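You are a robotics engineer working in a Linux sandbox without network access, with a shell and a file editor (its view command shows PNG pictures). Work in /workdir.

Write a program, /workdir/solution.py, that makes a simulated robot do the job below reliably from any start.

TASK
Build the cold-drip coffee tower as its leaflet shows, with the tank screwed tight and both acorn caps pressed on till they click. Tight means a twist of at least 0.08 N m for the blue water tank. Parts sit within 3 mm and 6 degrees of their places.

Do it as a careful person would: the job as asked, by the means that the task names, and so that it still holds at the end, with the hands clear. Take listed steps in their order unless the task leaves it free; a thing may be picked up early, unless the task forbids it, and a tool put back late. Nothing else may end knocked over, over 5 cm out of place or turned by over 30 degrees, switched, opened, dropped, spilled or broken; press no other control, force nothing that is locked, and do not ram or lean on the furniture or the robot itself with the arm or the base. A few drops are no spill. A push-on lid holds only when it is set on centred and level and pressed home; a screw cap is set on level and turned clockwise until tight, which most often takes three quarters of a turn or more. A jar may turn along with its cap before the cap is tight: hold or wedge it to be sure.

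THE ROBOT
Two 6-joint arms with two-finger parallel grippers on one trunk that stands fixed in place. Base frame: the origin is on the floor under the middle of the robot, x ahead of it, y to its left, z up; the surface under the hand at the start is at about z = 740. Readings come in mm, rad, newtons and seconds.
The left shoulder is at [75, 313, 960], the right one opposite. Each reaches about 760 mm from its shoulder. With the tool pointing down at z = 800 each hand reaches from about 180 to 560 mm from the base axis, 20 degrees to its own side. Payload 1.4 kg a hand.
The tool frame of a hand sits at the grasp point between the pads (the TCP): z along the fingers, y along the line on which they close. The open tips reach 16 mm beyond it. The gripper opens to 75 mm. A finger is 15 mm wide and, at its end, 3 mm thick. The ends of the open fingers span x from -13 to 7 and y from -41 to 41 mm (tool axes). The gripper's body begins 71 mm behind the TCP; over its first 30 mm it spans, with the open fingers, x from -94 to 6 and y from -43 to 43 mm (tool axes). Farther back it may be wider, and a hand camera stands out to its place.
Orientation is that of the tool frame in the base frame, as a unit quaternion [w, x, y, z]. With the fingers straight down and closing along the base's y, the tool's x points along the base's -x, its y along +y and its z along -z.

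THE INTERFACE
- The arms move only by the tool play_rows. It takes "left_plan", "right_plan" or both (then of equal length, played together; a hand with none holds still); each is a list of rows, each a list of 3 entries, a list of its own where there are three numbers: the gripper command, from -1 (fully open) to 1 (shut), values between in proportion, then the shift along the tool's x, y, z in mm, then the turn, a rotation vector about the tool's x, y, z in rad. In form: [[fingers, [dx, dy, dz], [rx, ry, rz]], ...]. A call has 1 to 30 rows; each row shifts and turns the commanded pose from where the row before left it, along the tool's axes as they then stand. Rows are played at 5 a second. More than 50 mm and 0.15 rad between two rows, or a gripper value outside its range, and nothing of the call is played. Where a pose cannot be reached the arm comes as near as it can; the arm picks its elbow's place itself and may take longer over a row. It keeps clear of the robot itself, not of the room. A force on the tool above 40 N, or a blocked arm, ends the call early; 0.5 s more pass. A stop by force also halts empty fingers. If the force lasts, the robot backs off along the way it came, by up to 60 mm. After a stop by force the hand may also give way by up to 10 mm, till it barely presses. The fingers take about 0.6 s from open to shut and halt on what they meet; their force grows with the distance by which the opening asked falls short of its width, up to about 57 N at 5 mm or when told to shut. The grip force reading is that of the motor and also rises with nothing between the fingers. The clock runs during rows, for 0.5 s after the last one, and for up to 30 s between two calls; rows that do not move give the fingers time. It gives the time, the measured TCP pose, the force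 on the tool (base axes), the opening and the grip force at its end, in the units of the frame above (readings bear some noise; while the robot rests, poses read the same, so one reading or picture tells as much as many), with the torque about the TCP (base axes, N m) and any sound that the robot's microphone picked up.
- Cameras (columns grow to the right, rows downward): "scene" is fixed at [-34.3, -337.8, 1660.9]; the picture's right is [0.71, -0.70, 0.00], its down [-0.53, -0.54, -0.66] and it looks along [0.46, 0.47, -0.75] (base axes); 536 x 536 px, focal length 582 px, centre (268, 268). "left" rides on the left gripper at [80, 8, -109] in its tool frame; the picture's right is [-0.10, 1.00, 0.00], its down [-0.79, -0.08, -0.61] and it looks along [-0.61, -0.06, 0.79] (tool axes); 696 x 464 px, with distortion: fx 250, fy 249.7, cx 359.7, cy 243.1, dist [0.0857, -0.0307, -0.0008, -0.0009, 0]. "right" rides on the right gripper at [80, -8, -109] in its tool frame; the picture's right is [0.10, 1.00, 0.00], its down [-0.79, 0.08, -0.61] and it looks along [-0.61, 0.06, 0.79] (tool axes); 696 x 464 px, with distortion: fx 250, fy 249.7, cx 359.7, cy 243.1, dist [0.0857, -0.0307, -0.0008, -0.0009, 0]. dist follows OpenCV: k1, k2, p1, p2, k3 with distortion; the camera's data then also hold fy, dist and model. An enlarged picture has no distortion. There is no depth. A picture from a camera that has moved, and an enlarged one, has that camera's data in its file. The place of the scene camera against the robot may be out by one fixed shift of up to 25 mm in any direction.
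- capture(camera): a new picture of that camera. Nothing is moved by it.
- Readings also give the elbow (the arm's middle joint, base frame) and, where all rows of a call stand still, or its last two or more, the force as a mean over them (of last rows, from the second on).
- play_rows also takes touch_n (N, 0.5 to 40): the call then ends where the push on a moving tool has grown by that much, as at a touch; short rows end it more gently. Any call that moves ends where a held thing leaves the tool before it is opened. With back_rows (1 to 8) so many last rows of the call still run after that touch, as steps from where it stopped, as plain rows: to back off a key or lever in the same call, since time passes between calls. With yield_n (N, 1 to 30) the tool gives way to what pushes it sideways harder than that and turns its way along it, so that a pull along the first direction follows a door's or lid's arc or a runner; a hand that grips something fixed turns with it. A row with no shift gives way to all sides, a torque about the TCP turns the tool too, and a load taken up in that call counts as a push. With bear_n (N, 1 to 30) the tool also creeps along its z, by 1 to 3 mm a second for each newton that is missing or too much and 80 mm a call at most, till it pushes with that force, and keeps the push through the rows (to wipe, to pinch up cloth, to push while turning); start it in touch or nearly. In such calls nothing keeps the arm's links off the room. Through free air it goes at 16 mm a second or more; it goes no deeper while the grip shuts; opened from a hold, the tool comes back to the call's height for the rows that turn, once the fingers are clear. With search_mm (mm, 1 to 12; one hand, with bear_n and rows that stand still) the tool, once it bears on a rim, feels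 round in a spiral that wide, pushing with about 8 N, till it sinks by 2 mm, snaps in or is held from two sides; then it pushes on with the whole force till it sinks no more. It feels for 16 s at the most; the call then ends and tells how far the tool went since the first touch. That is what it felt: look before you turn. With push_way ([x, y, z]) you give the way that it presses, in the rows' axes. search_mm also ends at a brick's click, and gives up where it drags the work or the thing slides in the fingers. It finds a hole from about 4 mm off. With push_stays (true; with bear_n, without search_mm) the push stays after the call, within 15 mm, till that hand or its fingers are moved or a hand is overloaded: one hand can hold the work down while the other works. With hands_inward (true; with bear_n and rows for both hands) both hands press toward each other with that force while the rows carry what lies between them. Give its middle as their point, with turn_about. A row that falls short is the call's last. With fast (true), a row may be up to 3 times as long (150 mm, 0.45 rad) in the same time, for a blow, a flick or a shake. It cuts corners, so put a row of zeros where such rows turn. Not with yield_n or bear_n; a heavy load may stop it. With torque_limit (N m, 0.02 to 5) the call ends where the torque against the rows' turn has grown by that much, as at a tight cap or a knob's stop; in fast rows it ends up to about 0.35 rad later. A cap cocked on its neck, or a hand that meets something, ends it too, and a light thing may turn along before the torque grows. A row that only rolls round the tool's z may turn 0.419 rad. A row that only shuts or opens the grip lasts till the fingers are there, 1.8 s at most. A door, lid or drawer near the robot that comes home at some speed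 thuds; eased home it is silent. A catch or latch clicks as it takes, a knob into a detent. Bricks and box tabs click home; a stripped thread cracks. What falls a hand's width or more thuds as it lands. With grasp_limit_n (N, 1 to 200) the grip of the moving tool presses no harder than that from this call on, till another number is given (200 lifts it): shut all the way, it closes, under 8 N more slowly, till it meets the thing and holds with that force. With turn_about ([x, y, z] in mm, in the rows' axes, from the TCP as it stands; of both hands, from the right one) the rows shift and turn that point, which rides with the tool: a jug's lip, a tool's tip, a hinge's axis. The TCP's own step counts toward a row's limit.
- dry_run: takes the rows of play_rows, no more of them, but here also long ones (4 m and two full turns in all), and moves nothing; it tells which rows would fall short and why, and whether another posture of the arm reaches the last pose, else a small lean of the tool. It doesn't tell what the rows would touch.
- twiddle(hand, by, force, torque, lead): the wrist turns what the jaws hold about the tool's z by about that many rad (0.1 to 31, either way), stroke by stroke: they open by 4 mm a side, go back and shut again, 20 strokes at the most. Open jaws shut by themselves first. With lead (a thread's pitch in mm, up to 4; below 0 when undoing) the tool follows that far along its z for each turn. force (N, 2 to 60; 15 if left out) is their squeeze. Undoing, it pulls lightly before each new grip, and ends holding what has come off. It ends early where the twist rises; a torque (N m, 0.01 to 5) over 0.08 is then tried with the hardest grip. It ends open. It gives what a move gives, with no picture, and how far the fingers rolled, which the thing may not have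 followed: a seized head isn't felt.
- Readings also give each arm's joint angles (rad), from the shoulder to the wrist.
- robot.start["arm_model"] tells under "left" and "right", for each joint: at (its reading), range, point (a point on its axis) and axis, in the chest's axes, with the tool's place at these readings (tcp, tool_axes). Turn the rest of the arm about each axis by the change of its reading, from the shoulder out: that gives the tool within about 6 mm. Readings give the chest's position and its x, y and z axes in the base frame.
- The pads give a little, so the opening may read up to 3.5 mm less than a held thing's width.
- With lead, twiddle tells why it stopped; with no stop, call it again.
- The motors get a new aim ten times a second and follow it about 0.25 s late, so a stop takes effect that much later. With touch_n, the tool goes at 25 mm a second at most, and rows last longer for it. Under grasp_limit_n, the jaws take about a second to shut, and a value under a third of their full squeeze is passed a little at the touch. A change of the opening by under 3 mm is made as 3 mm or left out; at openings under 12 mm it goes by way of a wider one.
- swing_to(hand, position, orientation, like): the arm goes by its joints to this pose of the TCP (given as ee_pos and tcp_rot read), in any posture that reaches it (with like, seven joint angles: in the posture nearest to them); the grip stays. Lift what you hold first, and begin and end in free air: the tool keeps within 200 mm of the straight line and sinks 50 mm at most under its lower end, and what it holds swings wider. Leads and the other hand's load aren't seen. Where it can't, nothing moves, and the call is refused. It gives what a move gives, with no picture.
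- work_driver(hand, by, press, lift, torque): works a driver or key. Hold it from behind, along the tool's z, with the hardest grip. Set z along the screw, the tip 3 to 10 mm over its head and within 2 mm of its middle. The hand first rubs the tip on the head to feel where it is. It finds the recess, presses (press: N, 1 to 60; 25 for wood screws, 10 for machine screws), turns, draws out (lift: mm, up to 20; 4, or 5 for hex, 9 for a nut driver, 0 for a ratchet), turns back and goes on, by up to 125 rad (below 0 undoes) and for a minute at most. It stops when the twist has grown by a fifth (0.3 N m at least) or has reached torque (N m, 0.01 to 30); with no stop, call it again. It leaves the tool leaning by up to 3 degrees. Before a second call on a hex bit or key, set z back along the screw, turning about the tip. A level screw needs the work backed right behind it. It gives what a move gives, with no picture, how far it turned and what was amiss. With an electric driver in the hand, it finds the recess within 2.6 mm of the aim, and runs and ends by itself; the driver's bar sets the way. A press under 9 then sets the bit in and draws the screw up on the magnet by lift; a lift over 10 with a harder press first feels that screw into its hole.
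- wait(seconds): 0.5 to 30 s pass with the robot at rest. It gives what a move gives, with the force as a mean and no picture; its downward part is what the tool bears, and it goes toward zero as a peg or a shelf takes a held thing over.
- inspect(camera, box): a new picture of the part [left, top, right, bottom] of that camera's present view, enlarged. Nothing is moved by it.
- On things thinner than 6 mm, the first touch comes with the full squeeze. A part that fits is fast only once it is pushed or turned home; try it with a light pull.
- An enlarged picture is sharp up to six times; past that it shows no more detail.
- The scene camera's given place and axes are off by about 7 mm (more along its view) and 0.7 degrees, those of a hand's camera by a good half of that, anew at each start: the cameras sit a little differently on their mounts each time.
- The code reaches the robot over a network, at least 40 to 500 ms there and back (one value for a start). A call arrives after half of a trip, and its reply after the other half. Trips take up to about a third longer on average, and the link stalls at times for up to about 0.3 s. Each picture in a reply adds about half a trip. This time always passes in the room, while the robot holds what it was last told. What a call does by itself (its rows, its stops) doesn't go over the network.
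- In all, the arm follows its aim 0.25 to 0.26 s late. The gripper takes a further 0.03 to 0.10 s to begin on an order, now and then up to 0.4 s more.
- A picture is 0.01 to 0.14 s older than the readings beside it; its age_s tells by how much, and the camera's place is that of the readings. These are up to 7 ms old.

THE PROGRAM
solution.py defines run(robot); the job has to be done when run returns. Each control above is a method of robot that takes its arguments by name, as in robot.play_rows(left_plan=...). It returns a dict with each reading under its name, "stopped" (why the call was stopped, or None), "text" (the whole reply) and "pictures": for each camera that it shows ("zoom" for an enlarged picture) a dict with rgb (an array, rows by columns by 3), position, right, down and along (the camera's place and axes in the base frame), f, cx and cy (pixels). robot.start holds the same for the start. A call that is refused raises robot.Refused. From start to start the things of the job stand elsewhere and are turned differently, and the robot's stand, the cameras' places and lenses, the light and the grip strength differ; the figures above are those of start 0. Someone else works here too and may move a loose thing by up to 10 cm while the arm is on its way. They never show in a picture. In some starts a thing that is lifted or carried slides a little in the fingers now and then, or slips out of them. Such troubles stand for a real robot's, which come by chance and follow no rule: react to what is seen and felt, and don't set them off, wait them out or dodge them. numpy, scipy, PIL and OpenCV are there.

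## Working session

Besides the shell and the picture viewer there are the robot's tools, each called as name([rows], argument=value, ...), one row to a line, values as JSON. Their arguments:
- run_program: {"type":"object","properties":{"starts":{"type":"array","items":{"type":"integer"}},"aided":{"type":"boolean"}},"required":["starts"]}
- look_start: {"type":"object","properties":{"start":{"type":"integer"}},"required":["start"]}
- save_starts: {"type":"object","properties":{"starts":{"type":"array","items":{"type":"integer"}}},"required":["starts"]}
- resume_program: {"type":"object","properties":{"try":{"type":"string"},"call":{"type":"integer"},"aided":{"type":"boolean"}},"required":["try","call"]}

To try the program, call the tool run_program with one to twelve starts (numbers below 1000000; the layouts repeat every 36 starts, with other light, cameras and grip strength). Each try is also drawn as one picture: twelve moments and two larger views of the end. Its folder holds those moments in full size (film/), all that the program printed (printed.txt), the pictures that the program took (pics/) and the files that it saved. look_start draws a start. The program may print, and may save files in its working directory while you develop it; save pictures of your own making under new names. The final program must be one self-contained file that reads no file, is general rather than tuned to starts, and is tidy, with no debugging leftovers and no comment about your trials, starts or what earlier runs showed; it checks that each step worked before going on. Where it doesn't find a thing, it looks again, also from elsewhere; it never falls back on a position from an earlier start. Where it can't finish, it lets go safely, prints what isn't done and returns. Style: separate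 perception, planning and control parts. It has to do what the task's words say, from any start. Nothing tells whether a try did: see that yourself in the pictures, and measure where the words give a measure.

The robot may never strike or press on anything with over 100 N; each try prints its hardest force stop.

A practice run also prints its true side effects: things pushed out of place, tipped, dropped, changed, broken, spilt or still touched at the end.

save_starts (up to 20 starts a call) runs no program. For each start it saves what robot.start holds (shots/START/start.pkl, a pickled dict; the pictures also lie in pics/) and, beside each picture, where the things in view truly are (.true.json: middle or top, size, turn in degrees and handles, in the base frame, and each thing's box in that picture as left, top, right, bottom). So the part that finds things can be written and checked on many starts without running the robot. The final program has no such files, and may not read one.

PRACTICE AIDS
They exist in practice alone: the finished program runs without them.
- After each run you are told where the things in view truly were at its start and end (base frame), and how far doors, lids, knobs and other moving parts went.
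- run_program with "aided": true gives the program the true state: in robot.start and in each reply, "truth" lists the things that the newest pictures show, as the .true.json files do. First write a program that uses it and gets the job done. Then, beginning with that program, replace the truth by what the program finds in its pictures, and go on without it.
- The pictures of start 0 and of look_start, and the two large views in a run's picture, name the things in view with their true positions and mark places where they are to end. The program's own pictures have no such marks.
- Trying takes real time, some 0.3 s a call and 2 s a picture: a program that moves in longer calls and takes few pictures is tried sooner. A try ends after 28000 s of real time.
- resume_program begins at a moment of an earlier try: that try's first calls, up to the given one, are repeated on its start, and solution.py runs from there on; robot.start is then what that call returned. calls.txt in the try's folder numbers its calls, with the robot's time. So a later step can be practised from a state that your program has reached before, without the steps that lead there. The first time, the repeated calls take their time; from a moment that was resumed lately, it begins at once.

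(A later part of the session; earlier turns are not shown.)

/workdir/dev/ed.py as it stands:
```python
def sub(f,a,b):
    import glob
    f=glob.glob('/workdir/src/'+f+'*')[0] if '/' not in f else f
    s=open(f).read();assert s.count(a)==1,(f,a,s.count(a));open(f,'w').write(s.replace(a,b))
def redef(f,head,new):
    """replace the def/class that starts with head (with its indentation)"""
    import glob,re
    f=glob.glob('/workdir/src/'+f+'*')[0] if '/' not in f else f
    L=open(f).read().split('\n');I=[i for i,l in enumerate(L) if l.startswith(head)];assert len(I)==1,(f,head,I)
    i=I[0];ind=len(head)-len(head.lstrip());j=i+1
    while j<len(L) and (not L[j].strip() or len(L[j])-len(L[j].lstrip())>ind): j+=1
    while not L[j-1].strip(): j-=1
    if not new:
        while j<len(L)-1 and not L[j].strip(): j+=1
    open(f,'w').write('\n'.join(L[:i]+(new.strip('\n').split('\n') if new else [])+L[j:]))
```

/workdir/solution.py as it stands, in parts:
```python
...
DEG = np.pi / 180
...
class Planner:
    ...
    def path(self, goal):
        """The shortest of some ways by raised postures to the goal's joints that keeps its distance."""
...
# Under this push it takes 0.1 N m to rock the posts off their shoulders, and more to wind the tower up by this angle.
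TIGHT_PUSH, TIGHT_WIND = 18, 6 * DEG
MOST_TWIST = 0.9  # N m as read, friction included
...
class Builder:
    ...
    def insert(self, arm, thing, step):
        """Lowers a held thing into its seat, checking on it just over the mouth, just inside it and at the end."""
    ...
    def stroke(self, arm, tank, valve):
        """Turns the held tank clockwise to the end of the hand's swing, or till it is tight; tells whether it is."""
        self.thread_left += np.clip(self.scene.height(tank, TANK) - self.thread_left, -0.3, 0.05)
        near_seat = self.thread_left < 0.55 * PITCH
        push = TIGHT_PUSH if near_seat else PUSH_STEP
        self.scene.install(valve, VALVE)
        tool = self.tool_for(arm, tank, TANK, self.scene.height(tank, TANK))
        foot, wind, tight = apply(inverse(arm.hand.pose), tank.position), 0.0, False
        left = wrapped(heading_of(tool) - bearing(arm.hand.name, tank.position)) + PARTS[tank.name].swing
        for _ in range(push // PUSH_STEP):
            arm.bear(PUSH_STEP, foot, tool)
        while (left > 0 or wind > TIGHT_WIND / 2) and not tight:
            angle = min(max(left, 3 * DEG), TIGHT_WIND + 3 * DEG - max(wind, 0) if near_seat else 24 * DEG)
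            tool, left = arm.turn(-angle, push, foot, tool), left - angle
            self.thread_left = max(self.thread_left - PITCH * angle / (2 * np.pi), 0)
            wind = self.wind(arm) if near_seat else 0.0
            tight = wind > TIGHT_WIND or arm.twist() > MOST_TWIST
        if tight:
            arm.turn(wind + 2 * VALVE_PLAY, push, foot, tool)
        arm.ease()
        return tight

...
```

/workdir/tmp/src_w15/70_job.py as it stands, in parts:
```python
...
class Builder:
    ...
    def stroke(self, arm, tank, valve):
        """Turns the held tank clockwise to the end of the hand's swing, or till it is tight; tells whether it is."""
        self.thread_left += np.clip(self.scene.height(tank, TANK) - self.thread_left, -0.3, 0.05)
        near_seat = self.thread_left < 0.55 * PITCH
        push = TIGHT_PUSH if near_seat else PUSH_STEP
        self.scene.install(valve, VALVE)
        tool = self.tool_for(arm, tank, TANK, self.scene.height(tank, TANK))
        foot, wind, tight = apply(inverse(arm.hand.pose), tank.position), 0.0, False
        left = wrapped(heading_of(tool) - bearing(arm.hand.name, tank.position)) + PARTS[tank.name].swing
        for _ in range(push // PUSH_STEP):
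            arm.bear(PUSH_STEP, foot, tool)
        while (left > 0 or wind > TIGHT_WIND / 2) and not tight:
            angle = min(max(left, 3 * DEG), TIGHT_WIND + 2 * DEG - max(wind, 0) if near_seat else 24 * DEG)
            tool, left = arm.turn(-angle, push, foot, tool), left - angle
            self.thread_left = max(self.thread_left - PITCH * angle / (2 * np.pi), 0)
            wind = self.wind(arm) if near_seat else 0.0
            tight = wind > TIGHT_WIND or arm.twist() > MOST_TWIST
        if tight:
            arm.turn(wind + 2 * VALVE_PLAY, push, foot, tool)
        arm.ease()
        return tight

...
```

```bash
cd /workdir && cat src/42_calibration.py; cat build.py
```

```text
def locate_camera(hand, views):
    """Corrects a camera's mount by the gripper's edges, which alone stay sharp in the mean of its views."""
    mean = copy.copy(views[0])
    mean.image, mean.hand = np.rint(sum(view.image.astype(np.float32) for view in views) / len(views)).astype(np.uint8), hand
    gripper = Body("gripper", Wire(np.multiply(GRIPPER_EDGES, [1, SIDE[hand.name], 1])))
    gripper.settle(hand.pose, np.zeros(6))
    for doubt in (8, 4, 4):
        gripper.settle(pose(gripper.position, hand.pose[:3, :3]), (doubt, doubt, doubt, 0.3, 0.3, 0.3), hand)
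        fit = Fit([gripper])
        fit.add([mean], [gripper], [], search=True)
        fit.refine((3, 2, 2))
    if fit.support(gripper) > 0.7:
        hand.mount = inverse(gripper.pose) @ hand.pose @ hand.mount


def feature_tracks(views):
    """Follows spots of texture through the views: for each sighting its view, its spot and its pixel."""
    sift = cv2.SIFT_create(1600, contrastThreshold=0.01, enable_precise_upscale=True)
    pixels, looks = [], []
    for view in views:
        spots, look = sift.detectAndCompute(cv2.cvtColor(view.image, cv2.COLOR_RGB2GRAY), view.free_of_gripper())
        pixels.append(np.array([spot.pt for spot in spots]))
        looks.append(np.sqrt(look / look.sum(axis=1, keepdims=True)))
    starts = np.cumsum([0] + [len(spots) for spots in pixels])
    links = []
    for a, b in itertools.combinations(range(len(views)), 2):
        unlike = 1 - looks[a] @ looks[b].T
        best, two = unlike.argmin(axis=1), np.partition(unlike, 1, axis=1)[:, :2]
        first = np.nonzero((two[:, 0] < 0.64 * two[:, 1]) & (two[:, 0] <= unlike.min(axis=0)[best]))[0]
        if len(first) >= 20:
            agree = cv2.findEssentialMat(views[a].rays(pixels[a][first])[:, :2], views[b].rays(pixels[b][best[first]])[:, :2],
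                                         np.eye(3), cv2.USAC_MAGSAC, 0.999, 0.7 / views[a].focal)[1]
            if agree is not None and agree.sum() >= 15:
                links.append(np.c_[starts[a] + first, starts[b] + best[first]][agree.ravel() > 0])
    links = np.vstack(links).T
    labels = connected_components(coo_matrix((np.ones(links.shape[1]), links), (starts[-1],) * 2), directed=False)[1]
    kept = np.bincount(labels)[labels] >= 3
    view_of = np.repeat(np.arange(len(views)), np.diff(starts))
    return view_of[kept], np.unique(labels[kept], return_inverse=True)[1], np.vstack(pixels)[kept]


def summed(index, values, count):
    """Sums the values that share an index."""
    picker = coo_matrix((np.ones(len(index)), (index, np.arange(len(index)))), (count, len(index)))
    return (picker @ values.reshape(len(index), -1)).reshape(count, *values.shape[1:])


class Calibration:
    """Finds each arm's reading errors by a bundle adjustment of wide views through the arms' kinematics.

    Unknown for a hand: joint offsets, sags, its stand, the camera's turn about the TCP and its focal length.
    Unknown for a view: the joints' play. A spot is a direction and a nearness as seen from MIDDLE.
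    What ties all this to the base frame is that a tool pointing down is read at nearly its true place.
    """
    SPREAD = np.r_[np.array([3, 1, 1, 3, 2, 3, 0, 0.3, 0.3, 0.8, 1.5, 0.5]) * DEG, 30, 30, 30,
                   np.array([0.3, 2, 3, 0.2, 0.2, 0.2]) * DEG, 0.001]
    USUAL_SAG = np.array([0, 1.1, 0.2, 3.0, 7.6, 0.5]) * DEG
    DOWNWARD_AT = [(300, 250, 980), (400, 300, 850), (400, 150, 780), (500, 200, 780)]
    DOWNWARD_ERROR, DOWNWARD_SPREAD = np.array([0.4, 0.0, 2.2]), np.array([1.5, 3.5, 0.8])
    MIDDLE = np.array([300.0, 100.0, 1050.0])
    LEEWAY = 1.5  # how much more than their play the joints may be off in postures other than the views'

    def __init__(self, hands, views):
        self.hands, self.views, self.mounts = hands, views, [hand.mount for hand in hands]
        self.downward = []
        for hand, (x, y, z) in itertools.product(hands, self.DOWNWARD_AT):
            self.downward.append(copy.copy(hand))
            self.downward[-1].joints = solve_joints(hand.name, tool_pose((x, y * SIDE[hand.name], z), 0, 0))[0]
        self.postures = [view.hand for view in views] + self.downward
        self.values = np.zeros(len(hands) * len(self.SPREAD) + 6 * len(self.postures))
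        self.view_of, self.spot_of, pixels = feature_tracks(views)
        self.rays = views[0].rays(pixels)
        cameras = np.array([view.camera for view in views])[self.view_of]
        guesses = cameras[:, :3, 3] - self.MIDDLE + 700 * np.einsum("nij,nj->ni", cameras[:, :3, :3], unit(self.rays))
        self.spots = unit(summed(self.spot_of, np.c_[guesses / 1000, np.ones(len(guesses))], self.spot_of.max() + 1))

    def publish(self):
        """Writes the values into the hands, and returns how each posture's twist and lens depend on them."""
        size = len(self.SPREAD)
        basis = np.zeros((len(self.postures), 7, len(self.values)))
        for number, (hand, mount) in enumerate(zip(self.hands, self.mounts)):
            own = slice(number * size, (number + 1) * size)
            offsets, sag, stand, turn, lens = np.split(self.values[own] * self.SPREAD, [6, 12, 18, 21])
            found = dict(offsets=offsets, sag=sag + self.USUAL_SAG, stand=stand, mount=pose(turn=turn) @ mount, lens=1 + lens[0])
            vars(hand).update(found, spread=np.diag(self.LEEWAY * Hand.PLAY))
            for index, posture in enumerate(self.postures):
                if posture.name == hand.name:
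                    play = len(self.hands) * size + 6 * index + np.arange(6)
                    vars(posture).update(found, deviation=self.values[play])
                    joints = posture.joint_twists()
                    twists = np.c_[joints, joints * posture.levers(posture.joints), posture.stand_twists(),
                                   adjoint(posture.pose)[:, 3:]]
                    basis[index, :, own] = self.SPREAD * block_diag(twists, 1)
                    basis[index][:6, play] = posture.twists()
        return basis.reshape(-1, len(self.values))

    def downward_terms(self):
        """The normal equations (a matrix with its right side) that hold each downward tool near its reading."""
        terms = []
        for posture in self.downward:
            miss = forward(posture.name, posture.joints)[:3, 3] + self.DOWNWARD_ERROR - posture.position
            rows = np.c_[np.eye(3), np.cross(posture.position, np.eye(3)), np.zeros(3), miss] / self.DOWNWARD_SPREAD[:, None]
            terms.append(rows.T[:7] @ rows)
        return terms

    def improve(self, tolerance):
        """One Gauss-Newton step with the spots eliminated; gives the misses (px) before it."""
        basis, count = self.publish(), len(self.postures)
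        cameras = np.array([view.camera for view in self.views])[self.view_of]
        lenses = np.array([view.hand.lens for view in self.views])[self.view_of]
        eyes, spots = cameras[:, :3, 3], self.spots[self.spot_of]
        rays = unit(np.c_[self.rays[:, :2], lenses])
        seen = np.einsum("nij,nj->ni", cameras[:, :3, :3], rays)
        sight = spots[:, :3] + spots[:, 3:] * (self.MIDDLE - eyes) / 1000
        way = unit(sight)
        across = (np.eye(3) - way[:, :, None] * way[:, None]) / norm(sight)[:, None, None]
        by_spot = np.concatenate([across, across @ (self.MIDDLE - eyes)[..., None] / 1000], axis=2)
        by_shift = -across * spots[:, 3:, None] / 1000
        by_turn = np.cross(eyes[:, None], by_shift) + np.cross(np.eye(3), seen[:, None])
        by_lens = (seen * rays[:, 2:] - cameras[:, :3, 2]) * rays[:, 2:]
        misses = norm(seen - way) * self.views[0].focal
        weights = self.views[0].focal / max(0.4, tolerance / 2) / np.sqrt(1 + (misses / tolerance) ** 2)
        rows = np.concatenate([by_spot, by_shift, by_turn, by_lens[..., None], (seen - way)[..., None]], axis=2)
        rows *= weights[:, None, None]
        products = rows.transpose(0, 2, 1) @ rows
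        of_spot = summed(self.spot_of, products[:, :4], len(self.spots))
        of_view = np.vstack([summed(self.view_of, products[:, 4:11, 4:], len(self.views)), self.downward_terms()])
        mixed = summed(self.spot_of * count + self.view_of, products[:, 4:11, :4], len(self.spots) * count)
        mixed = mixed.reshape(len(self.spots), -1, 4)
        loose = np.linalg.inv(of_spot[..., :4] + np.eye(4) + 1e6 * self.spots[:, :, None] * self.spots[:, None])
        passed = mixed @ loose
        matrix = block_diag(*of_view[..., :7]) - np.tensordot(passed, mixed, axes=([0, 2], [0, 2]))
        pull = of_view[..., 7].ravel() - np.einsum("mij,mj->i", passed, of_spot[..., 11])
        step = np.linalg.solve(basis.T @ matrix @ basis + np.eye(len(self.values)), basis.T @ pull - self.values)
        self.values = self.values + step
        self.spots = unit(self.spots + np.einsum("mij,mj->mi", loose, of_spot[..., 11] - (basis @ step) @ mixed))
        return misses

    def solve(self):
        """Calibrates the hands; gives the spots that are well placed."""
        for tolerance in np.maximum(60 * 0.65 ** np.arange(20), 0.4):
            misses = self.improve(tolerance)
        self.publish()
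        sure = (np.bincount(self.spot_of, misses < 0.7) >= 4) & (self.spots[:, 3] > 0.1)
        return self.MIDDLE + 1000 * self.spots[sure, :3] / self.spots[sure, 3:]
import glob,sys
src=''.join(open(f).read() for f in sorted(glob.glob('/workdir/src/*.py')))
H=open('/workdir/dev/harness.py').read()
open('/workdir/dev/sol.py','w').write(src)
if len(sys.argv)>1:
    open('/workdir/solution.py','w').write(src+('' if sys.argv[1]=='final' else '\n\n'+H+open(sys.argv[1]).read()))
```

```bash
cd /workdir && python3 - <<'E'
import sys; sys.path.insert(0,'dev')
from ed import *
sub('70','TIGHT_PUSH, TIGHT_WIND = 18, 6 * DEG','TIGHT_PUSH, TIGHT_WIND = 18, 5 * DEG')
sub('70','TIGHT_WIND + 3 * DEG - max(wind, 0)','TIGHT_WIND + 2 * DEG - max(wind, 0)')
E
python3 build.py final && python3 -c "
import importlib.util as u; s=u.spec_from_file_location('s','solution.py'); m=u.module_from_spec(s); s.loader.exec_module(m); print('ok', m.TIGHT_WIND/m.DEG)"; grep -n -E "print\(|open\(|pickle|truth" solution.py | head; python3 -m pyflakes solution.py 2>&1 | head; cp solution.py tmp/sol_106.py
```

```text
ok 5.0
1721:    def open(self, width):
2040:            arm.open(open_width(thing))
2079:        arm.open(FULL_OPENING)
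2191:            arm.open(min(arm.hand.opening + 2 * JAW_GAP * (arm.jaws > 0.99), FULL_OPENING))
2216:                    print(f"Trying again: {trouble}.")
2251:            print(f"Stopped: {trouble}.")
2252:    print(f"Not done: {', '.join(name for name, _ in builder.to_do)}." if builder.to_do else "The tower is built.")
python3.13: No module named pyflakes
```

run_program(starts=[199,200,203,204,207,209,210,211,32,33,34,35])

```text
start 199: the program ran to its end; ended at 1730 s after 1303 calls; force stops 0; side effects: none; picture: runs/106_start199/film.png
truly, at the start (base frame, mm): tower base middle [558.0, 238.0, 753.0], turned -72.0 degrees; cork pad middle [479.0, 596.0, 756.0], turned -92.0 degrees; small carafe middle [325.0, 510.0, 770.0], turned -84.0 degrees; carafe funnel middle [400.0, 458.0, 750.0], turned -84.0 degrees; two-pin post middle [651.0, 7.0, 809.0], turned -84.0 degrees; two-pin post middle [657.0, -53.0, 809.0], turned -84.0 degrees; round-hole shelf middle [518.0, 471.0, 757.0], turned -90.0 degrees; brass collar middle [360.0, 288.0, 747.0], turned -93.0 degrees; amber brew cup middle [391.0, 197.0, 770.0], turned -82.0 degrees; stemmed filter middle [411.0, 129.0, 765.0], turned -92.0 degrees; drip dish middle [379.0, 63.0, 747.0], turned -99.0 degrees; socket post middle [664.0, -113.0, 798.0], turned -84.0 degrees; socket post middle [670.0, -172.0, 798.0], turned -84.0 degrees; square-hole shelf middle [611.0, 471.0, 757.0], turned -90.0 degrees; drip valve middle [479.0, 10.0, 772.0], turned -80.0 degrees; tank lid middle [353.0, -166.0, 752.0], turned -122.0 degrees
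truly, at the end (base frame, mm): tower base middle [558.0, 238.0, 753.0], turned -72.0 degrees; cork pad middle [557.0, 237.0, 754.0], turned -139.0 degrees; small carafe middle [558.0, 237.0, 789.0], turned -121.0 degrees; carafe funnel middle [558.0, 237.0, 821.0], turned -107.0 degrees; two-pin post middle [538.0, 299.0, 813.0], turned -61.0 degrees; two-pin post middle [577.0, 177.0, 813.0], turned -73.0 degrees; round-hole shelf middle [558.0, 238.0, 855.0], turned 107.0 degrees; brass collar middle [558.0, 238.0, 860.0], turned -104.0 degrees; amber brew cup middle [558.0, 239.0, 874.0], turned -71.0 degrees; stemmed filter middle [559.0, 239.0, 873.0], turned -69.0 degrees; drip dish middle [559.0, 239.0, 905.0], turned -76.0 degrees; socket post middle [538.0, 299.0, 912.0], turned -38.0 degrees; socket post middle [577.0, 177.0, 912.0], turned -46.0 degrees; square-hole shelf middle [557.0, 238.0, 951.0], turned -73.0 degrees; drip valve middle [557.0, 238.0, 948.0], turned -70.0 degrees; tank lid middle [558.0, 239.0, 1029.0], turned -74.0 degrees
The tower is built.

start 200: the program ran to its end; ended at 1914 s after 1293 calls; force stops 0; side effects: none; picture: runs/106_start200/film.png
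truly, at the start (base frame, mm): tower base middle [519.0, 176.0, 753.0], turned -82.0 degrees; cork pad middle [494.0, 584.0, 756.0], turned -71.0 degrees; small carafe middle [374.0, 510.0, 770.0], turned -79.0 degrees; carafe funnel middle [397.0, 399.0, 750.0], turned -68.0 degrees; two-pin post middle [664.0, 21.0, 809.0], turned -76.0 degrees; two-pin post middle [678.0, -37.0, 809.0], turned -76.0 degrees; round-hole shelf middle [518.0, 398.0, 757.0], turned -66.0 degrees; brass collar middle [375.0, 321.0, 747.0], turned -89.0 degrees; amber brew cup middle [359.0, 244.0, 770.0], turned -78.0 degrees; stemmed filter middle [386.0, 111.0, 765.0], turned -91.0 degrees; drip dish middle [339.0, 48.0, 747.0], turned -96.0 degrees; socket post middle [692.0, -96.0, 798.0], turned -76.0 degrees; socket post middle [706.0, -154.0, 798.0], turned -76.0 degrees; square-hole shelf middle [603.0, 436.0, 757.0], turned -66.0 degrees; drip valve middle [467.0, 38.0, 772.0], turned -86.0 degrees; tank lid middle [403.0, -216.0, 752.0], turned -125.0 degrees
truly, at the end (base frame, mm): tower base middle [519.0, 176.0, 753.0], turned -82.0 degrees; cork pad middle [518.0, 176.0, 754.0], turned -117.0 degrees; small carafe middle [519.0, 176.0, 789.0], turned -125.0 degrees; carafe funnel middle [519.0, 176.0, 821.0], turned -102.0 degrees; two-pin post middle [510.0, 240.0, 813.0], turned -80.0 degrees; two-pin post middle [527.0, 113.0, 813.0], turned -60.0 degrees; round-hole shelf middle [519.0, 176.0, 855.0], turned -83.0 degrees; brass collar middle [519.0, 176.0, 860.0], turned -123.0 degrees; amber brew cup middle [519.0, 175.0, 874.0], turned -76.0 degrees; stemmed filter middle [518.0, 175.0, 873.0], turned -77.0 degrees; drip dish middle [519.0, 176.0, 905.0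], turned -71.0 degrees; socket post middle [511.0, 240.0, 912.0], turned -48.0 degrees; socket post middle [527.0, 113.0, 912.0], turned -42.0 degrees; square-hole shelf middle [519.0, 176.0, 951.0], turned -83.0 degrees; drip valve middle [519.0, 176.0, 948.0], turned -81.0 degrees; tank lid middle [519.0, 176.0, 1029.0], turned -76.0 degrees
The tower is built.

start 203: the program ran to its end; ended at 1973 s after 1511 calls; force stops 0; side effects: none; picture: runs/106_start203/film.png
truly, at the start (base frame, mm): tower base middle [513.0, 189.0, 753.0], turned -109.0 degrees; cork pad middle [388.0, 606.0, 756.0], turned -89.0 degrees; small carafe middle [481.0, 562.0, 770.0], turned -88.0 degrees; carafe funnel middle [381.0, 448.0, 750.0], turned -58.0 degrees; two-pin post middle [731.0, 21.0, 809.0], turned -120.0 degrees; two-pin post middle [701.0, -31.0, 809.0], turned -120.0 degrees; round-hole shelf middle [493.0, 419.0, 757.0], turned -90.0 degrees; brass collar middle [369.0, 307.0, 747.0], turned -96.0 degrees; amber brew cup middle [333.0, 203.0, 770.0], turned -103.0 degrees; stemmed filter middle [387.0, 129.0, 765.0], turned -95.0 degrees; drip dish middle [366.0, 65.0, 747.0], turned -91.0 degrees; socket post middle [671.0, -83.0, 798.0], turned -120.0 degrees; socket post middle [641.0, -135.0, 798.0], turned -120.0 degrees; square-hole shelf middle [586.0, 418.0, 757.0], turned -90.0 degrees; drip valve middle [466.0, 44.0, 772.0], turned -82.0 degrees; tank lid middle [369.0, -145.0, 752.0], turned -54.0 degrees
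truly, at the end (base frame, mm): tower base middle [513.0, 189.0, 753.0], turned -109.0 degrees; cork pad middle [513.0, 190.0, 754.0], turned -112.0 degrees; small carafe middle [514.0, 189.0, 789.0], turned -118.0 degrees; carafe funnel middle [514.0, 188.0, 821.0], turned -89.0 degrees; two-pin post middle [492.0, 129.0, 813.0], turned -146.0 degrees; round-hole shelf middle [513.0, 189.0, 855.0], turned -109.0 degrees; brass collar middle [513.0, 189.0, 860.0], turned -110.0 degrees; amber brew cup middle [513.0, 190.0, 874.0], turned -92.0 degrees; stemmed filter middle [513.0, 189.0, 873.0], turned -72.0 degrees; drip dish middle [513.0, 189.0, 905.0], turned -68.0 degrees; socket post middle [535.0, 250.0, 912.0], turned -84.0 degrees; socket post middle [492.0, 129.0, 912.0], turned -74.0 degrees; square-hole shelf middle [513.0, 189.0, 951.0], turned -110.0 degrees; drip valve middle [513.0, 190.0, 948.0], turned -110.0 degrees; tank lid middle [513.0, 190.0, 1029.0], turned -7.0 degrees; acorn cap middle [535.0, 250.0, 966.0], turned -47.0 degrees
The tower is built.

start 204: the program ran to its end; ended at 1901 s after 1317 calls; force stops 0; side effects: none; picture: runs/106_start204/film.png
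truly, at the start (base frame, mm): tower base middle [536.0, 187.0, 753.0], turned -70.0 degrees; cork pad middle [396.0, 640.0, 756.0], turned -77.0 degrees; small carafe middle [340.0, 512.0, 770.0], turned -77.0 degrees; carafe funnel middle [402.0, 409.0, 750.0], turned -105.0 degrees; two-pin post middle [647.0, 30.0, 809.0], turned -98.0 degrees; two-pin post middle [639.0, -29.0, 809.0], turned -98.0 degrees; round-hole shelf middle [486.0, 512.0, 757.0], turned -89.0 degrees; brass collar middle [393.0, 296.0, 747.0], turned -96.0 degrees; amber brew cup middle [409.0, 212.0, 770.0], turned -89.0 degrees; stemmed filter middle [387.0, 143.0, 765.0], turned -99.0 degrees; drip dish middle [406.0, 37.0, 747.0], turned -76.0 degrees; socket post middle [631.0, -89.0, 798.0], turned -98.0 degrees; socket post middle [622.0, -148.0, 798.0], turned -98.0 degrees; square-hole shelf middle [579.0, 514.0, 757.0], turned -89.0 degrees; drip valve middle [486.0, 7.0, 772.0], turned -89.0 degrees; tank lid middle [365.0, -191.0, 752.0], turned -57.0 degrees
truly, at the end (base frame, mm): tower base middle [536.0, 187.0, 753.0], turned -70.0 degrees; cork pad middle [536.0, 187.0, 754.0], turned 154.0 degrees; small carafe middle [535.0, 188.0, 789.0], turned -123.0 degrees; carafe funnel middle [534.0, 188.0, 821.0], turned -139.0 degrees; two-pin post middle [515.0, 248.0, 813.0], turned -83.0 degrees; two-pin post middle [557.0, 127.0, 813.0], turned -100.0 degrees; round-hole shelf middle [536.0, 187.0, 855.0], turned 109.0 degrees; brass collar middle [536.0, 187.0, 860.0], turned -109.0 degrees; amber brew cup middle [536.0, 187.0, 874.0], turned -88.0 degrees; stemmed filter middle [537.0, 187.0, 873.0], turned -87.0 degrees; drip dish middle [536.0, 188.0, 905.0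], turned -51.0 degrees; socket post middle [515.0, 248.0, 912.0], turned -59.0 degrees; socket post middle [557.0, 127.0, 912.0], turned -58.0 degrees; square-hole shelf middle [536.0, 188.0, 951.0], turned 109.0 degrees; drip valve middle [536.0, 188.0, 948.0], turned -69.0 degrees; tank lid middle [536.0, 189.0, 1029.0], turned -5.0 degrees
Trying again: the left arm stopped: stopped in row 7 (left hand): the held thing left the tool; the commanded pose is now the measured one.
The tower is built.

start 207: the program ran to its end; ended at 1846 s after 1357 calls; force stops 0; side effects: none; picture: runs/106_start207/film.png
truly, at the start (base frame, mm): tower base middle [512.0, 232.0, 753.0], turned -118.0 degrees; cork pad middle [359.0, 596.0, 756.0], turned -80.0 degrees; small carafe middle [335.0, 503.0, 770.0], turned -84.0 degrees; carafe funnel middle [340.0, 401.0, 750.0], turned -77.0 degrees; two-pin post middle [625.0, -7.0, 809.0], turned -99.0 degrees; two-pin post middle [615.0, -66.0, 809.0], turned -99.0 degrees; round-hole shelf middle [506.0, 509.0, 757.0], turned -102.0 degrees; brass collar middle [367.0, 318.0, 747.0], turned -69.0 degrees; amber brew cup middle [363.0, 218.0, 770.0], turned -90.0 degrees; stemmed filter middle [322.0, 139.0, 765.0], turned -85.0 degrees; drip dish middle [371.0, 72.0, 747.0], turned -88.0 degrees; socket post middle [605.0, -125.0, 798.0], turned -99.0 degrees; socket post middle [596.0, -185.0, 798.0], turned -99.0 degrees; square-hole shelf middle [597.0, 490.0, 757.0], turned -102.0 degrees; drip valve middle [461.0, 67.0, 772.0], turned -69.0 degrees; tank lid middle [340.0, -65.0, 752.0], turned -84.0 degrees
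truly, at the end (base frame, mm): tower base middle [512.0, 232.0, 753.0], turned -118.0 degrees; cork pad middle [513.0, 232.0, 754.0], turned -114.0 degrees; small carafe middle [511.0, 232.0, 789.0], turned -117.0 degrees; carafe funnel middle [511.0, 231.0, 821.0], turned -110.0 degrees; two-pin post middle [482.0, 176.0, 813.0], turned -94.0 degrees; round-hole shelf middle [512.0, 233.0, 855.0], turned -118.0 degrees; brass collar middle [512.0, 233.0, 860.0], turned -79.0 degrees; amber brew cup middle [513.0, 233.0, 874.0], turned -88.0 degrees; stemmed filter middle [512.0, 234.0, 873.0], turned -61.0 degrees; drip dish middle [512.0, 233.0, 905.0], turned -62.0 degrees; socket post middle [543.0, 289.0, 912.0], turned -82.0 degrees; socket post middle [482.0, 177.0, 912.0], turned -90.0 degrees; square-hole shelf middle [512.0, 233.0, 951.0], turned -119.0 degrees; drip valve middle [512.0, 233.0, 948.0], turned -28.0 degrees; tank lid middle [512.0, 234.0, 1029.0], turned -47.0 degrees; acorn cap middle [543.0, 289.0, 966.0], turned -25.0 degrees
Trying again: the carafe isn't where it should be.
The tower is built.

start 209: the program ran to its end; ended at 2210 s after 1535 calls; force stops 0; side effects: none; picture: runs/106_start209/film.png
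truly, at the start (base frame, mm): tower base middle [521.0, 188.0, 753.0], turned -119.0 degrees; cork pad middle [369.0, 529.0, 756.0], turned -99.0 degrees; small carafe middle [502.0, 564.0, 770.0], turned -117.0 degrees; carafe funnel middle [381.0, 439.0, 750.0], turned -111.0 degrees; two-pin post middle [579.0, 5.0, 809.0], turned -69.0 degrees; two-pin post middle [600.0, -51.0, 809.0], turned -69.0 degrees; round-hole shelf middle [480.0, 412.0, 757.0], turned -80.0 degrees; brass collar middle [355.0, 297.0, 747.0], turned -58.0 degrees; amber brew cup middle [349.0, 208.0, 770.0], turned -90.0 degrees; stemmed filter middle [394.0, 144.0, 765.0], turned -82.0 degrees; drip dish middle [352.0, 68.0, 747.0], turned -114.0 degrees; socket post middle [622.0, -107.0, 798.0], turned -69.0 degrees; socket post middle [643.0, -163.0, 798.0], turned -69.0 degrees; square-hole shelf middle [571.0, 429.0, 757.0], turned -80.0 degrees; drip valve middle [501.0, 7.0, 772.0], turned -90.0 degrees; tank lid middle [481.0, -225.0, 752.0], turned -123.0 degrees
truly, at the end (base frame, mm): tower base middle [521.0, 188.0, 753.0], turned -119.0 degrees; cork pad middle [521.0, 188.0, 754.0], turned -147.0 degrees; small carafe middle [520.0, 188.0, 789.0], turned -163.0 degrees; carafe funnel middle [519.0, 188.0, 821.0], turned -145.0 degrees; two-pin post middle [490.0, 132.0, 813.0], turned -59.0 degrees; round-hole shelf middle [520.0, 188.0, 855.0], turned 61.0 degrees; brass collar middle [521.0, 188.0, 860.0], turned -69.0 degrees; amber brew cup middle [522.0, 188.0, 874.0], turned -89.0 degrees; stemmed filter middle [522.0, 188.0, 873.0], turned -69.0 degrees; drip dish middle [521.0, 188.0, 905.0], turned -85.0 degrees; socket post middle [552.0, 244.0, 912.0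], turned -11.0 degrees; socket post middle [490.0, 132.0, 912.0], turned -58.0 degrees; square-hole shelf middle [521.0, 189.0, 951.0], turned -119.0 degrees; drip valve middle [521.0, 189.0, 948.0], turned -117.0 degrees; tank lid middle [522.0, 189.0, 1029.0], turned -86.0 degrees; acorn cap middle [552.0, 244.0, 966.0], turned -65.0 degrees
Trying again: the left arm stopped: stopped in row 4 (left hand): the held thing left the tool; the commanded pose is now the measured one.
Trying again: the right arm stopped: stopped in row 7 (right hand): the held thing left the tool; the commanded pose is now the measured one.
The tower is built.

start 210: the program ran to its end; ended at 1809 s after 1379 calls; force stops 0; side effects: none; picture: runs/106_start210/film.png
truly, at the start (base frame, mm): tower base middle [501.0, 198.0, 753.0], turned -87.0 degrees; cork pad middle [403.0, 558.0, 756.0], turned -102.0 degrees; small carafe middle [320.0, 395.0, 770.0], turned -89.0 degrees; carafe funnel middle [414.0, 438.0, 750.0], turned -125.0 degrees; two-pin post middle [618.0, 33.0, 809.0], turned -75.0 degrees; two-pin post middle [633.0, -25.0, 809.0], turned -75.0 degrees; round-hole shelf middle [512.0, 445.0, 757.0], turned -104.0 degrees; brass collar middle [386.0, 316.0, 747.0], turned -73.0 degrees; amber brew cup middle [388.0, 228.0, 770.0], turned -69.0 degrees; stemmed filter middle [333.0, 139.0, 765.0], turned -71.0 degrees; drip dish middle [345.0, 42.0, 747.0], turned -119.0 degrees; socket post middle [649.0, -83.0, 798.0], turned -75.0 degrees; socket post middle [665.0, -141.0, 798.0], turned -75.0 degrees; square-hole shelf middle [603.0, 423.0, 757.0], turned -104.0 degrees; drip valve middle [480.0, 50.0, 772.0], turned -81.0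 degrees; tank lid middle [382.0, -193.0, 752.0], turned -104.0 degrees
truly, at the end (base frame, mm): tower base middle [501.0, 198.0, 753.0], turned -87.0 degrees; cork pad middle [501.0, 198.0, 754.0], turned -153.0 degrees; small carafe middle [501.0, 198.0, 789.0], turned -82.0 degrees; carafe funnel middle [501.0, 198.0, 821.0], turned -163.0 degrees; two-pin post middle [498.0, 262.0, 813.0], turned -58.0 degrees; two-pin post middle [504.0, 134.0, 813.0], turned -63.0 degrees; round-hole shelf middle [501.0, 198.0, 855.0], turned 92.0 degrees; brass collar middle [501.0, 198.0, 860.0], turned -113.0 degrees; amber brew cup middle [501.0, 198.0, 874.0], turned -85.0 degrees; stemmed filter middle [501.0, 199.0, 873.0], turned -50.0 degrees; drip dish middle [500.0, 198.0, 905.0], turned -87.0 degrees; socket post middle [499.0, 262.0, 912.0], turned -37.0 degrees; socket post middle [504.0, 134.0, 912.0], turned -35.0 degrees; square-hole shelf middle [501.0, 198.0, 951.0], turned -88.0 degrees; drip valve middle [501.0, 198.0, 948.0], turned -87.0 degrees; tank lid middle [502.0, 198.0, 1029.0], turned -62.0 degrees
Trying again: the left arm stopped: stopped in row 7 (left hand): the held thing left the tool; the commanded pose is now the measured one.
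Trying again: the lid isn't where it should be.
The tower is built.

start 211: the program ran to its end; ended at 1940 s after 1235 calls; force stops 0; side effects: none; picture: runs/106_start211/film.png
truly, at the start (base frame, mm): tower base middle [511.0, 167.0, 753.0], turned -111.0 degrees; cork pad middle [493.0, 640.0, 756.0], turned -101.0 degrees; small carafe middle [327.0, 485.0, 770.0], turned -90.0 degrees; carafe funnel middle [356.0, 403.0, 750.0], turned -64.0 degrees; two-pin post middle [619.0, -8.0, 809.0], turned -99.0 degrees; two-pin post middle [609.0, -67.0, 809.0], turned -99.0 degrees; round-hole shelf middle [512.0, 441.0, 757.0], turned -65.0 degrees; brass collar middle [331.0, 323.0, 747.0], turned -104.0 degrees; amber brew cup middle [382.0, 211.0, 770.0], turned -79.0 degrees; stemmed filter middle [350.0, 120.0, 765.0], turned -61.0 degrees; drip dish middle [333.0, 49.0, 747.0], turned -85.0 degrees; socket post middle [600.0, -126.0, 798.0], turned -99.0 degrees; socket post middle [591.0, -186.0, 798.0], turned -99.0 degrees; square-hole shelf middle [596.0, 481.0, 757.0], turned -65.0 degrees; drip valve middle [476.0, 5.0, 772.0], turned -89.0 degrees; tank lid middle [441.0, -210.0, 752.0], turned -112.0 degrees
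truly, at the end (base frame, mm): tower base middle [511.0, 167.0, 753.0], turned -111.0 degrees; cork pad middle [511.0, 166.0, 754.0], turned 172.0 degrees; small carafe middle [510.0, 168.0, 789.0], turned -141.0 degrees; carafe funnel middle [511.0, 168.0, 821.0], turned -113.0 degrees; two-pin post middle [534.0, 226.0, 813.0], turned -76.0 degrees; two-pin post middle [488.0, 108.0, 813.0], turned -87.0 degrees; round-hole shelf middle [511.0, 167.0, 855.0], turned -111.0 degrees; brass collar middle [512.0, 166.0, 860.0], turned -132.0 degrees; amber brew cup middle [512.0, 166.0, 874.0], turned -83.0 degrees; stemmed filter middle [513.0, 166.0, 873.0], turned -53.0 degrees; drip dish middle [512.0, 166.0, 905.0], turned -65.0 degrees; socket post middle [534.0, 227.0, 912.0], turned -26.0 degrees; socket post middle [488.0, 107.0, 912.0], turned -56.0 degrees; square-hole shelf middle [512.0, 167.0, 951.0], turned -111.0 degrees; drip valve middle [511.0, 168.0, 948.0], turned -110.0 degrees; tank lid middle [511.0, 168.0, 1029.0], turned -78.0 degrees
The tower is built.

start 32: the program ran to its end; ended at 1372 s after 976 calls; force stops 0; side effects: none; picture: runs/106_start32/film.png
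truly, at the start (base frame, mm): tower base middle [568.0, 193.0, 753.0], turned -104.0 degrees; cork pad middle [403.0, 582.0, 756.0], turned -81.0 degrees; small carafe middle [363.0, 490.0, 770.0], turned -81.0 degrees; carafe funnel middle [452.0, 318.0, 750.0], turned -64.0 degrees; two-pin post middle [625.0, -1.0, 809.0], turned -95.0 degrees; two-pin post middle [619.0, -61.0, 809.0], turned -95.0 degrees; round-hole shelf middle [487.0, 477.0, 757.0], turned -87.0 degrees; brass collar middle [361.0, 317.0, 747.0], turned -93.0 degrees; amber brew cup middle [442.0, 213.0, 770.0], turned -93.0 degrees; stemmed filter middle [322.0, 203.0, 765.0], turned -79.0 degrees; drip dish middle [448.0, 91.0, 747.0], turned -97.0 degrees; socket post middle [614.0, -121.0, 798.0], turned -95.0 degrees; socket post middle [608.0, -180.0, 798.0], turned -95.0 degrees; square-hole shelf middle [580.0, 481.0, 757.0], turned -87.0 degrees; drip valve middle [507.0, 0.0, 772.0], turned -99.0 degrees; tank lid middle [353.0, -163.0, 752.0], turned -83.0 degrees
truly, at the end (base frame, mm): tower base middle [568.0, 193.0, 753.0], turned -104.0 degrees; cork pad middle [569.0, 193.0, 754.0], turned -125.0 degrees; small carafe middle [568.0, 193.0, 789.0], turned -112.0 degrees; carafe funnel middle [569.0, 193.0, 821.0], turned -72.0 degrees; two-pin post middle [584.0, 256.0, 813.0], turned -81.0 degrees; two-pin post middle [553.0, 131.0, 813.0], turned -83.0 degrees; round-hole shelf middle [568.0, 193.0, 855.0], turned -104.0 degrees; brass collar middle [568.0, 193.0, 860.0], turned -106.0 degrees; amber brew cup middle [568.0, 193.0, 874.0], turned -88.0 degrees; stemmed filter middle [569.0, 194.0, 873.0], turned -64.0 degrees; drip dish middle [568.0, 193.0, 905.0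], turned -69.0 degrees; socket post middle [584.0, 256.0, 912.0], turned -31.0 degrees; socket post middle [553.0, 132.0, 912.0], turned -67.0 degrees; square-hole shelf middle [361.0, 281.0, 745.0], turned -168.0 degrees; drip valve middle [507.0, 0.0, 772.0], turned -99.0 degrees; tank lid middle [353.0, -163.0, 752.0], turned -83.0 degrees
Trying again: the square-hole shelf is out of reach.
Trying again: the square-hole shelf is out of reach.
Trying again: the left arm stopped: stopped in row 7 (left hand): the held thing left the tool; the commanded pose is now the measured one.
Trying again: the square-hole shelf is out of reach.
Stopped: the square-hole shelf is out of reach.
Not done: square-hole shelf, acorn cap, acorn cap, valve, tank, lid.

start 33: the program ran to its end; ended at 1924 s after 1243 calls; force stops 0; side effects: none; picture: runs/106_start33/film.png
truly, at the start (base frame, mm): tower base middle [516.0, 238.0, 753.0], turned -74.0 degrees; cork pad middle [529.0, 611.0, 756.0], turned -66.0 degrees; small carafe middle [322.0, 408.0, 770.0], turned -89.0 degrees; carafe funnel middle [391.0, 404.0, 750.0], turned -98.0 degrees; two-pin post middle [664.0, 24.0, 809.0], turned -115.0 degrees; two-pin post middle [639.0, -31.0, 809.0], turned -115.0 degrees; round-hole shelf middle [514.0, 450.0, 757.0], turned -75.0 degrees; brass collar middle [387.0, 302.0, 747.0], turned -98.0 degrees; amber brew cup middle [366.0, 206.0, 770.0], turned -87.0 degrees; stemmed filter middle [354.0, 104.0, 765.0], turned -87.0 degrees; drip dish middle [418.0, 55.0, 747.0], turned -90.0 degrees; socket post middle [614.0, -86.0, 798.0], turned -115.0 degrees; socket post middle [589.0, -140.0, 798.0], turned -115.0 degrees; square-hole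 shelf middle [604.0, 475.0, 757.0], turned -75.0 degrees; drip valve middle [501.0, -33.0, 772.0], turned -108.0 degrees; tank lid middle [384.0, -80.0, 752.0], turned -95.0 degrees
truly, at the end (base frame, mm): tower base middle [516.0, 238.0, 753.0], turned -74.0 degrees; cork pad middle [516.0, 238.0, 754.0], turned -92.0 degrees; small carafe middle [516.0, 238.0, 789.0], turned -114.0 degrees; carafe funnel middle [516.0, 237.0, 821.0], turned -124.0 degrees; two-pin post middle [498.0, 300.0, 813.0], turned -87.0 degrees; two-pin post middle [533.0, 177.0, 813.0], turned -123.0 degrees; round-hole shelf middle [516.0, 238.0, 855.0], turned 105.0 degrees; brass collar middle [515.0, 238.0, 860.0], turned -101.0 degrees; amber brew cup middle [515.0, 237.0, 874.0], turned -78.0 degrees; stemmed filter middle [515.0, 236.0, 873.0], turned -55.0 degrees; drip dish middle [515.0, 237.0, 905.0], turned -57.0 degrees; socket post middle [499.0, 301.0, 912.0], turned -74.0 degrees; socket post middle [532.0, 177.0, 912.0], turned -50.0 degrees; square-hole shelf middle [515.0, 239.0, 951.0], turned -75.0 degrees; drip valve middle [516.0, 239.0, 948.0], turned -74.0 degrees; tank lid middle [516.0, 240.0, 1029.0], turned -51.0 degrees
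The tower is built.

start 34: the program ran to its end; ended at 1647 s after 1277 calls; force stops 0; side effects: none; picture: runs/106_start34/film.png
truly, at the start (base frame, mm): tower base middle [489.0, 206.0, 753.0], turned -102.0 degrees; cork pad middle [394.0, 502.0, 756.0], turned -78.0 degrees; small carafe middle [498.0, 536.0, 770.0], turned -92.0 degrees; carafe funnel middle [346.0, 388.0, 750.0], turned -83.0 degrees; two-pin post middle [634.0, 8.0, 809.0], turned -101.0 degrees; two-pin post middle [623.0, -51.0, 809.0], turned -101.0 degrees; round-hole shelf middle [507.0, 408.0, 757.0], turned -79.0 degrees; brass collar middle [368.0, 314.0, 747.0], turned -95.0 degrees; amber brew cup middle [358.0, 201.0, 770.0], turned -108.0 degrees; stemmed filter middle [369.0, 135.0, 765.0], turned -88.0 degrees; drip dish middle [404.0, 56.0, 747.0], turned -68.0 degrees; socket post middle [612.0, -110.0, 798.0], turned -101.0 degrees; socket post middle [601.0, -169.0, 798.0], turned -101.0 degrees; square-hole shelf middle [598.0, 425.0, 757.0], turned -79.0 degrees; drip valve middle [485.0, 58.0, 772.0], turned -91.0 degrees; tank lid middle [328.0, -141.0, 752.0], turned -87.0 degrees
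truly, at the end (base frame, mm): tower base middle [489.0, 206.0, 753.0], turned -102.0 degrees; cork pad middle [490.0, 206.0, 754.0], turned -120.0 degrees; small carafe middle [488.0, 206.0, 789.0], turned -135.0 degrees; carafe funnel middle [488.0, 207.0, 821.0], turned -114.0 degrees; two-pin post middle [503.0, 269.0, 813.0], turned -83.0 degrees; two-pin post middle [475.0, 144.0, 813.0], turned -79.0 degrees; round-hole shelf middle [489.0, 207.0, 855.0], turned 77.0 degrees; brass collar middle [489.0, 206.0, 860.0], turned -114.0 degrees; amber brew cup middle [488.0, 207.0, 874.0], turned -102.0 degrees; stemmed filter middle [489.0, 207.0, 873.0], turned -71.0 degrees; drip dish middle [489.0, 207.0, 905.0], turned -51.0 degrees; socket post middle [503.0, 269.0, 912.0], turned -42.0 degrees; socket post middle [475.0, 145.0, 912.0], turned -98.0 degrees; square-hole shelf middle [490.0, 207.0, 951.0], turned -103.0 degrees; drip valve middle [490.0, 207.0, 948.0], turned -102.0 degrees; tank lid middle [491.0, 208.0, 1029.0], turned -48.0 degrees
The tower is built.

start 35: the program ran to its end; ended at 1122 s after 574 calls; force stops 0; side effects: none; picture: runs/106_start35/film.png
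truly, at the start (base frame, mm): tower base middle [548.0, 245.0, 753.0], turned -85.0 degrees; cork pad middle [517.0, 643.0, 756.0], turned -88.0 degrees; small carafe middle [378.0, 515.0, 770.0], turned -102.0 degrees; carafe funnel middle [405.0, 399.0, 750.0], turned -114.0 degrees; two-pin post middle [623.0, 50.0, 809.0], turned -75.0 degrees; two-pin post middle [639.0, -8.0, 809.0], turned -75.0 degrees; round-hole shelf middle [545.0, 450.0, 757.0], turned -77.0 degrees; brass collar middle [377.0, 309.0, 747.0], turned -96.0 degrees; amber brew cup middle [406.0, 217.0, 770.0], turned -75.0 degrees; stemmed filter middle [414.0, 120.0, 765.0], turned -97.0 degrees; drip dish middle [433.0, 35.0, 747.0], turned -83.0 degrees; socket post middle [655.0, -66.0, 798.0], turned -75.0 degrees; socket post middle [671.0, -124.0, 798.0], turned -75.0 degrees; square-hole shelf middle [636.0, 470.0, 757.0], turned -77.0 degrees; drip valve middle [529.0, 83.0, 772.0], turned -98.0 degrees; tank lid middle [519.0, -203.0, 752.0], turned -85.0 degrees
truly, at the end (base frame, mm): tower base middle [548.0, 245.0, 753.0], turned -85.0 degrees; cork pad middle [517.0, 643.0, 756.0], turned -88.0 degrees; small carafe middle [378.0, 515.0, 770.0], turned -102.0 degrees; carafe funnel middle [405.0, 399.0, 750.0], turned -114.0 degrees; two-pin post middle [623.0, 50.0, 809.0], turned -75.0 degrees; two-pin post middle [639.0, -8.0, 809.0], turned -75.0 degrees; round-hole shelf middle [545.0, 450.0, 757.0], turned -77.0 degrees; brass collar middle [377.0, 309.0, 747.0], turned -96.0 degrees; amber brew cup middle [406.0, 217.0, 770.0], turned -75.0 degrees; stemmed filter middle [414.0, 120.0, 765.0], turned -97.0 degrees; drip dish middle [433.0, 35.0, 747.0],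 turned -83.0 degrees; socket post middle [655.0, -66.0, 798.0], turned -75.0 degrees; socket post middle [671.0, -124.0, 798.0], turned -75.0 degrees; square-hole shelf middle [636.0, 470.0, 757.0], turned -77.0 degrees; drip valve middle [529.0, 83.0, 772.0], turned -98.0 degrees; tank lid middle [519.0, -203.0, 752.0], turned -85.0 degrees
Trying again: not found: cork pad.
Trying again: not found: cork pad.
Trying again: not found: cork pad.
Trying again: not found: cork pad.
Stopped: not found: cork pad.
Not done: cork pad, carafe, funnel, two-pin post, two-pin post, round-hole shelf, collar, cup, filter, dish, socket post, socket post, square-hole shelf, acorn cap, acorn cap, valve, tank, lid.
```

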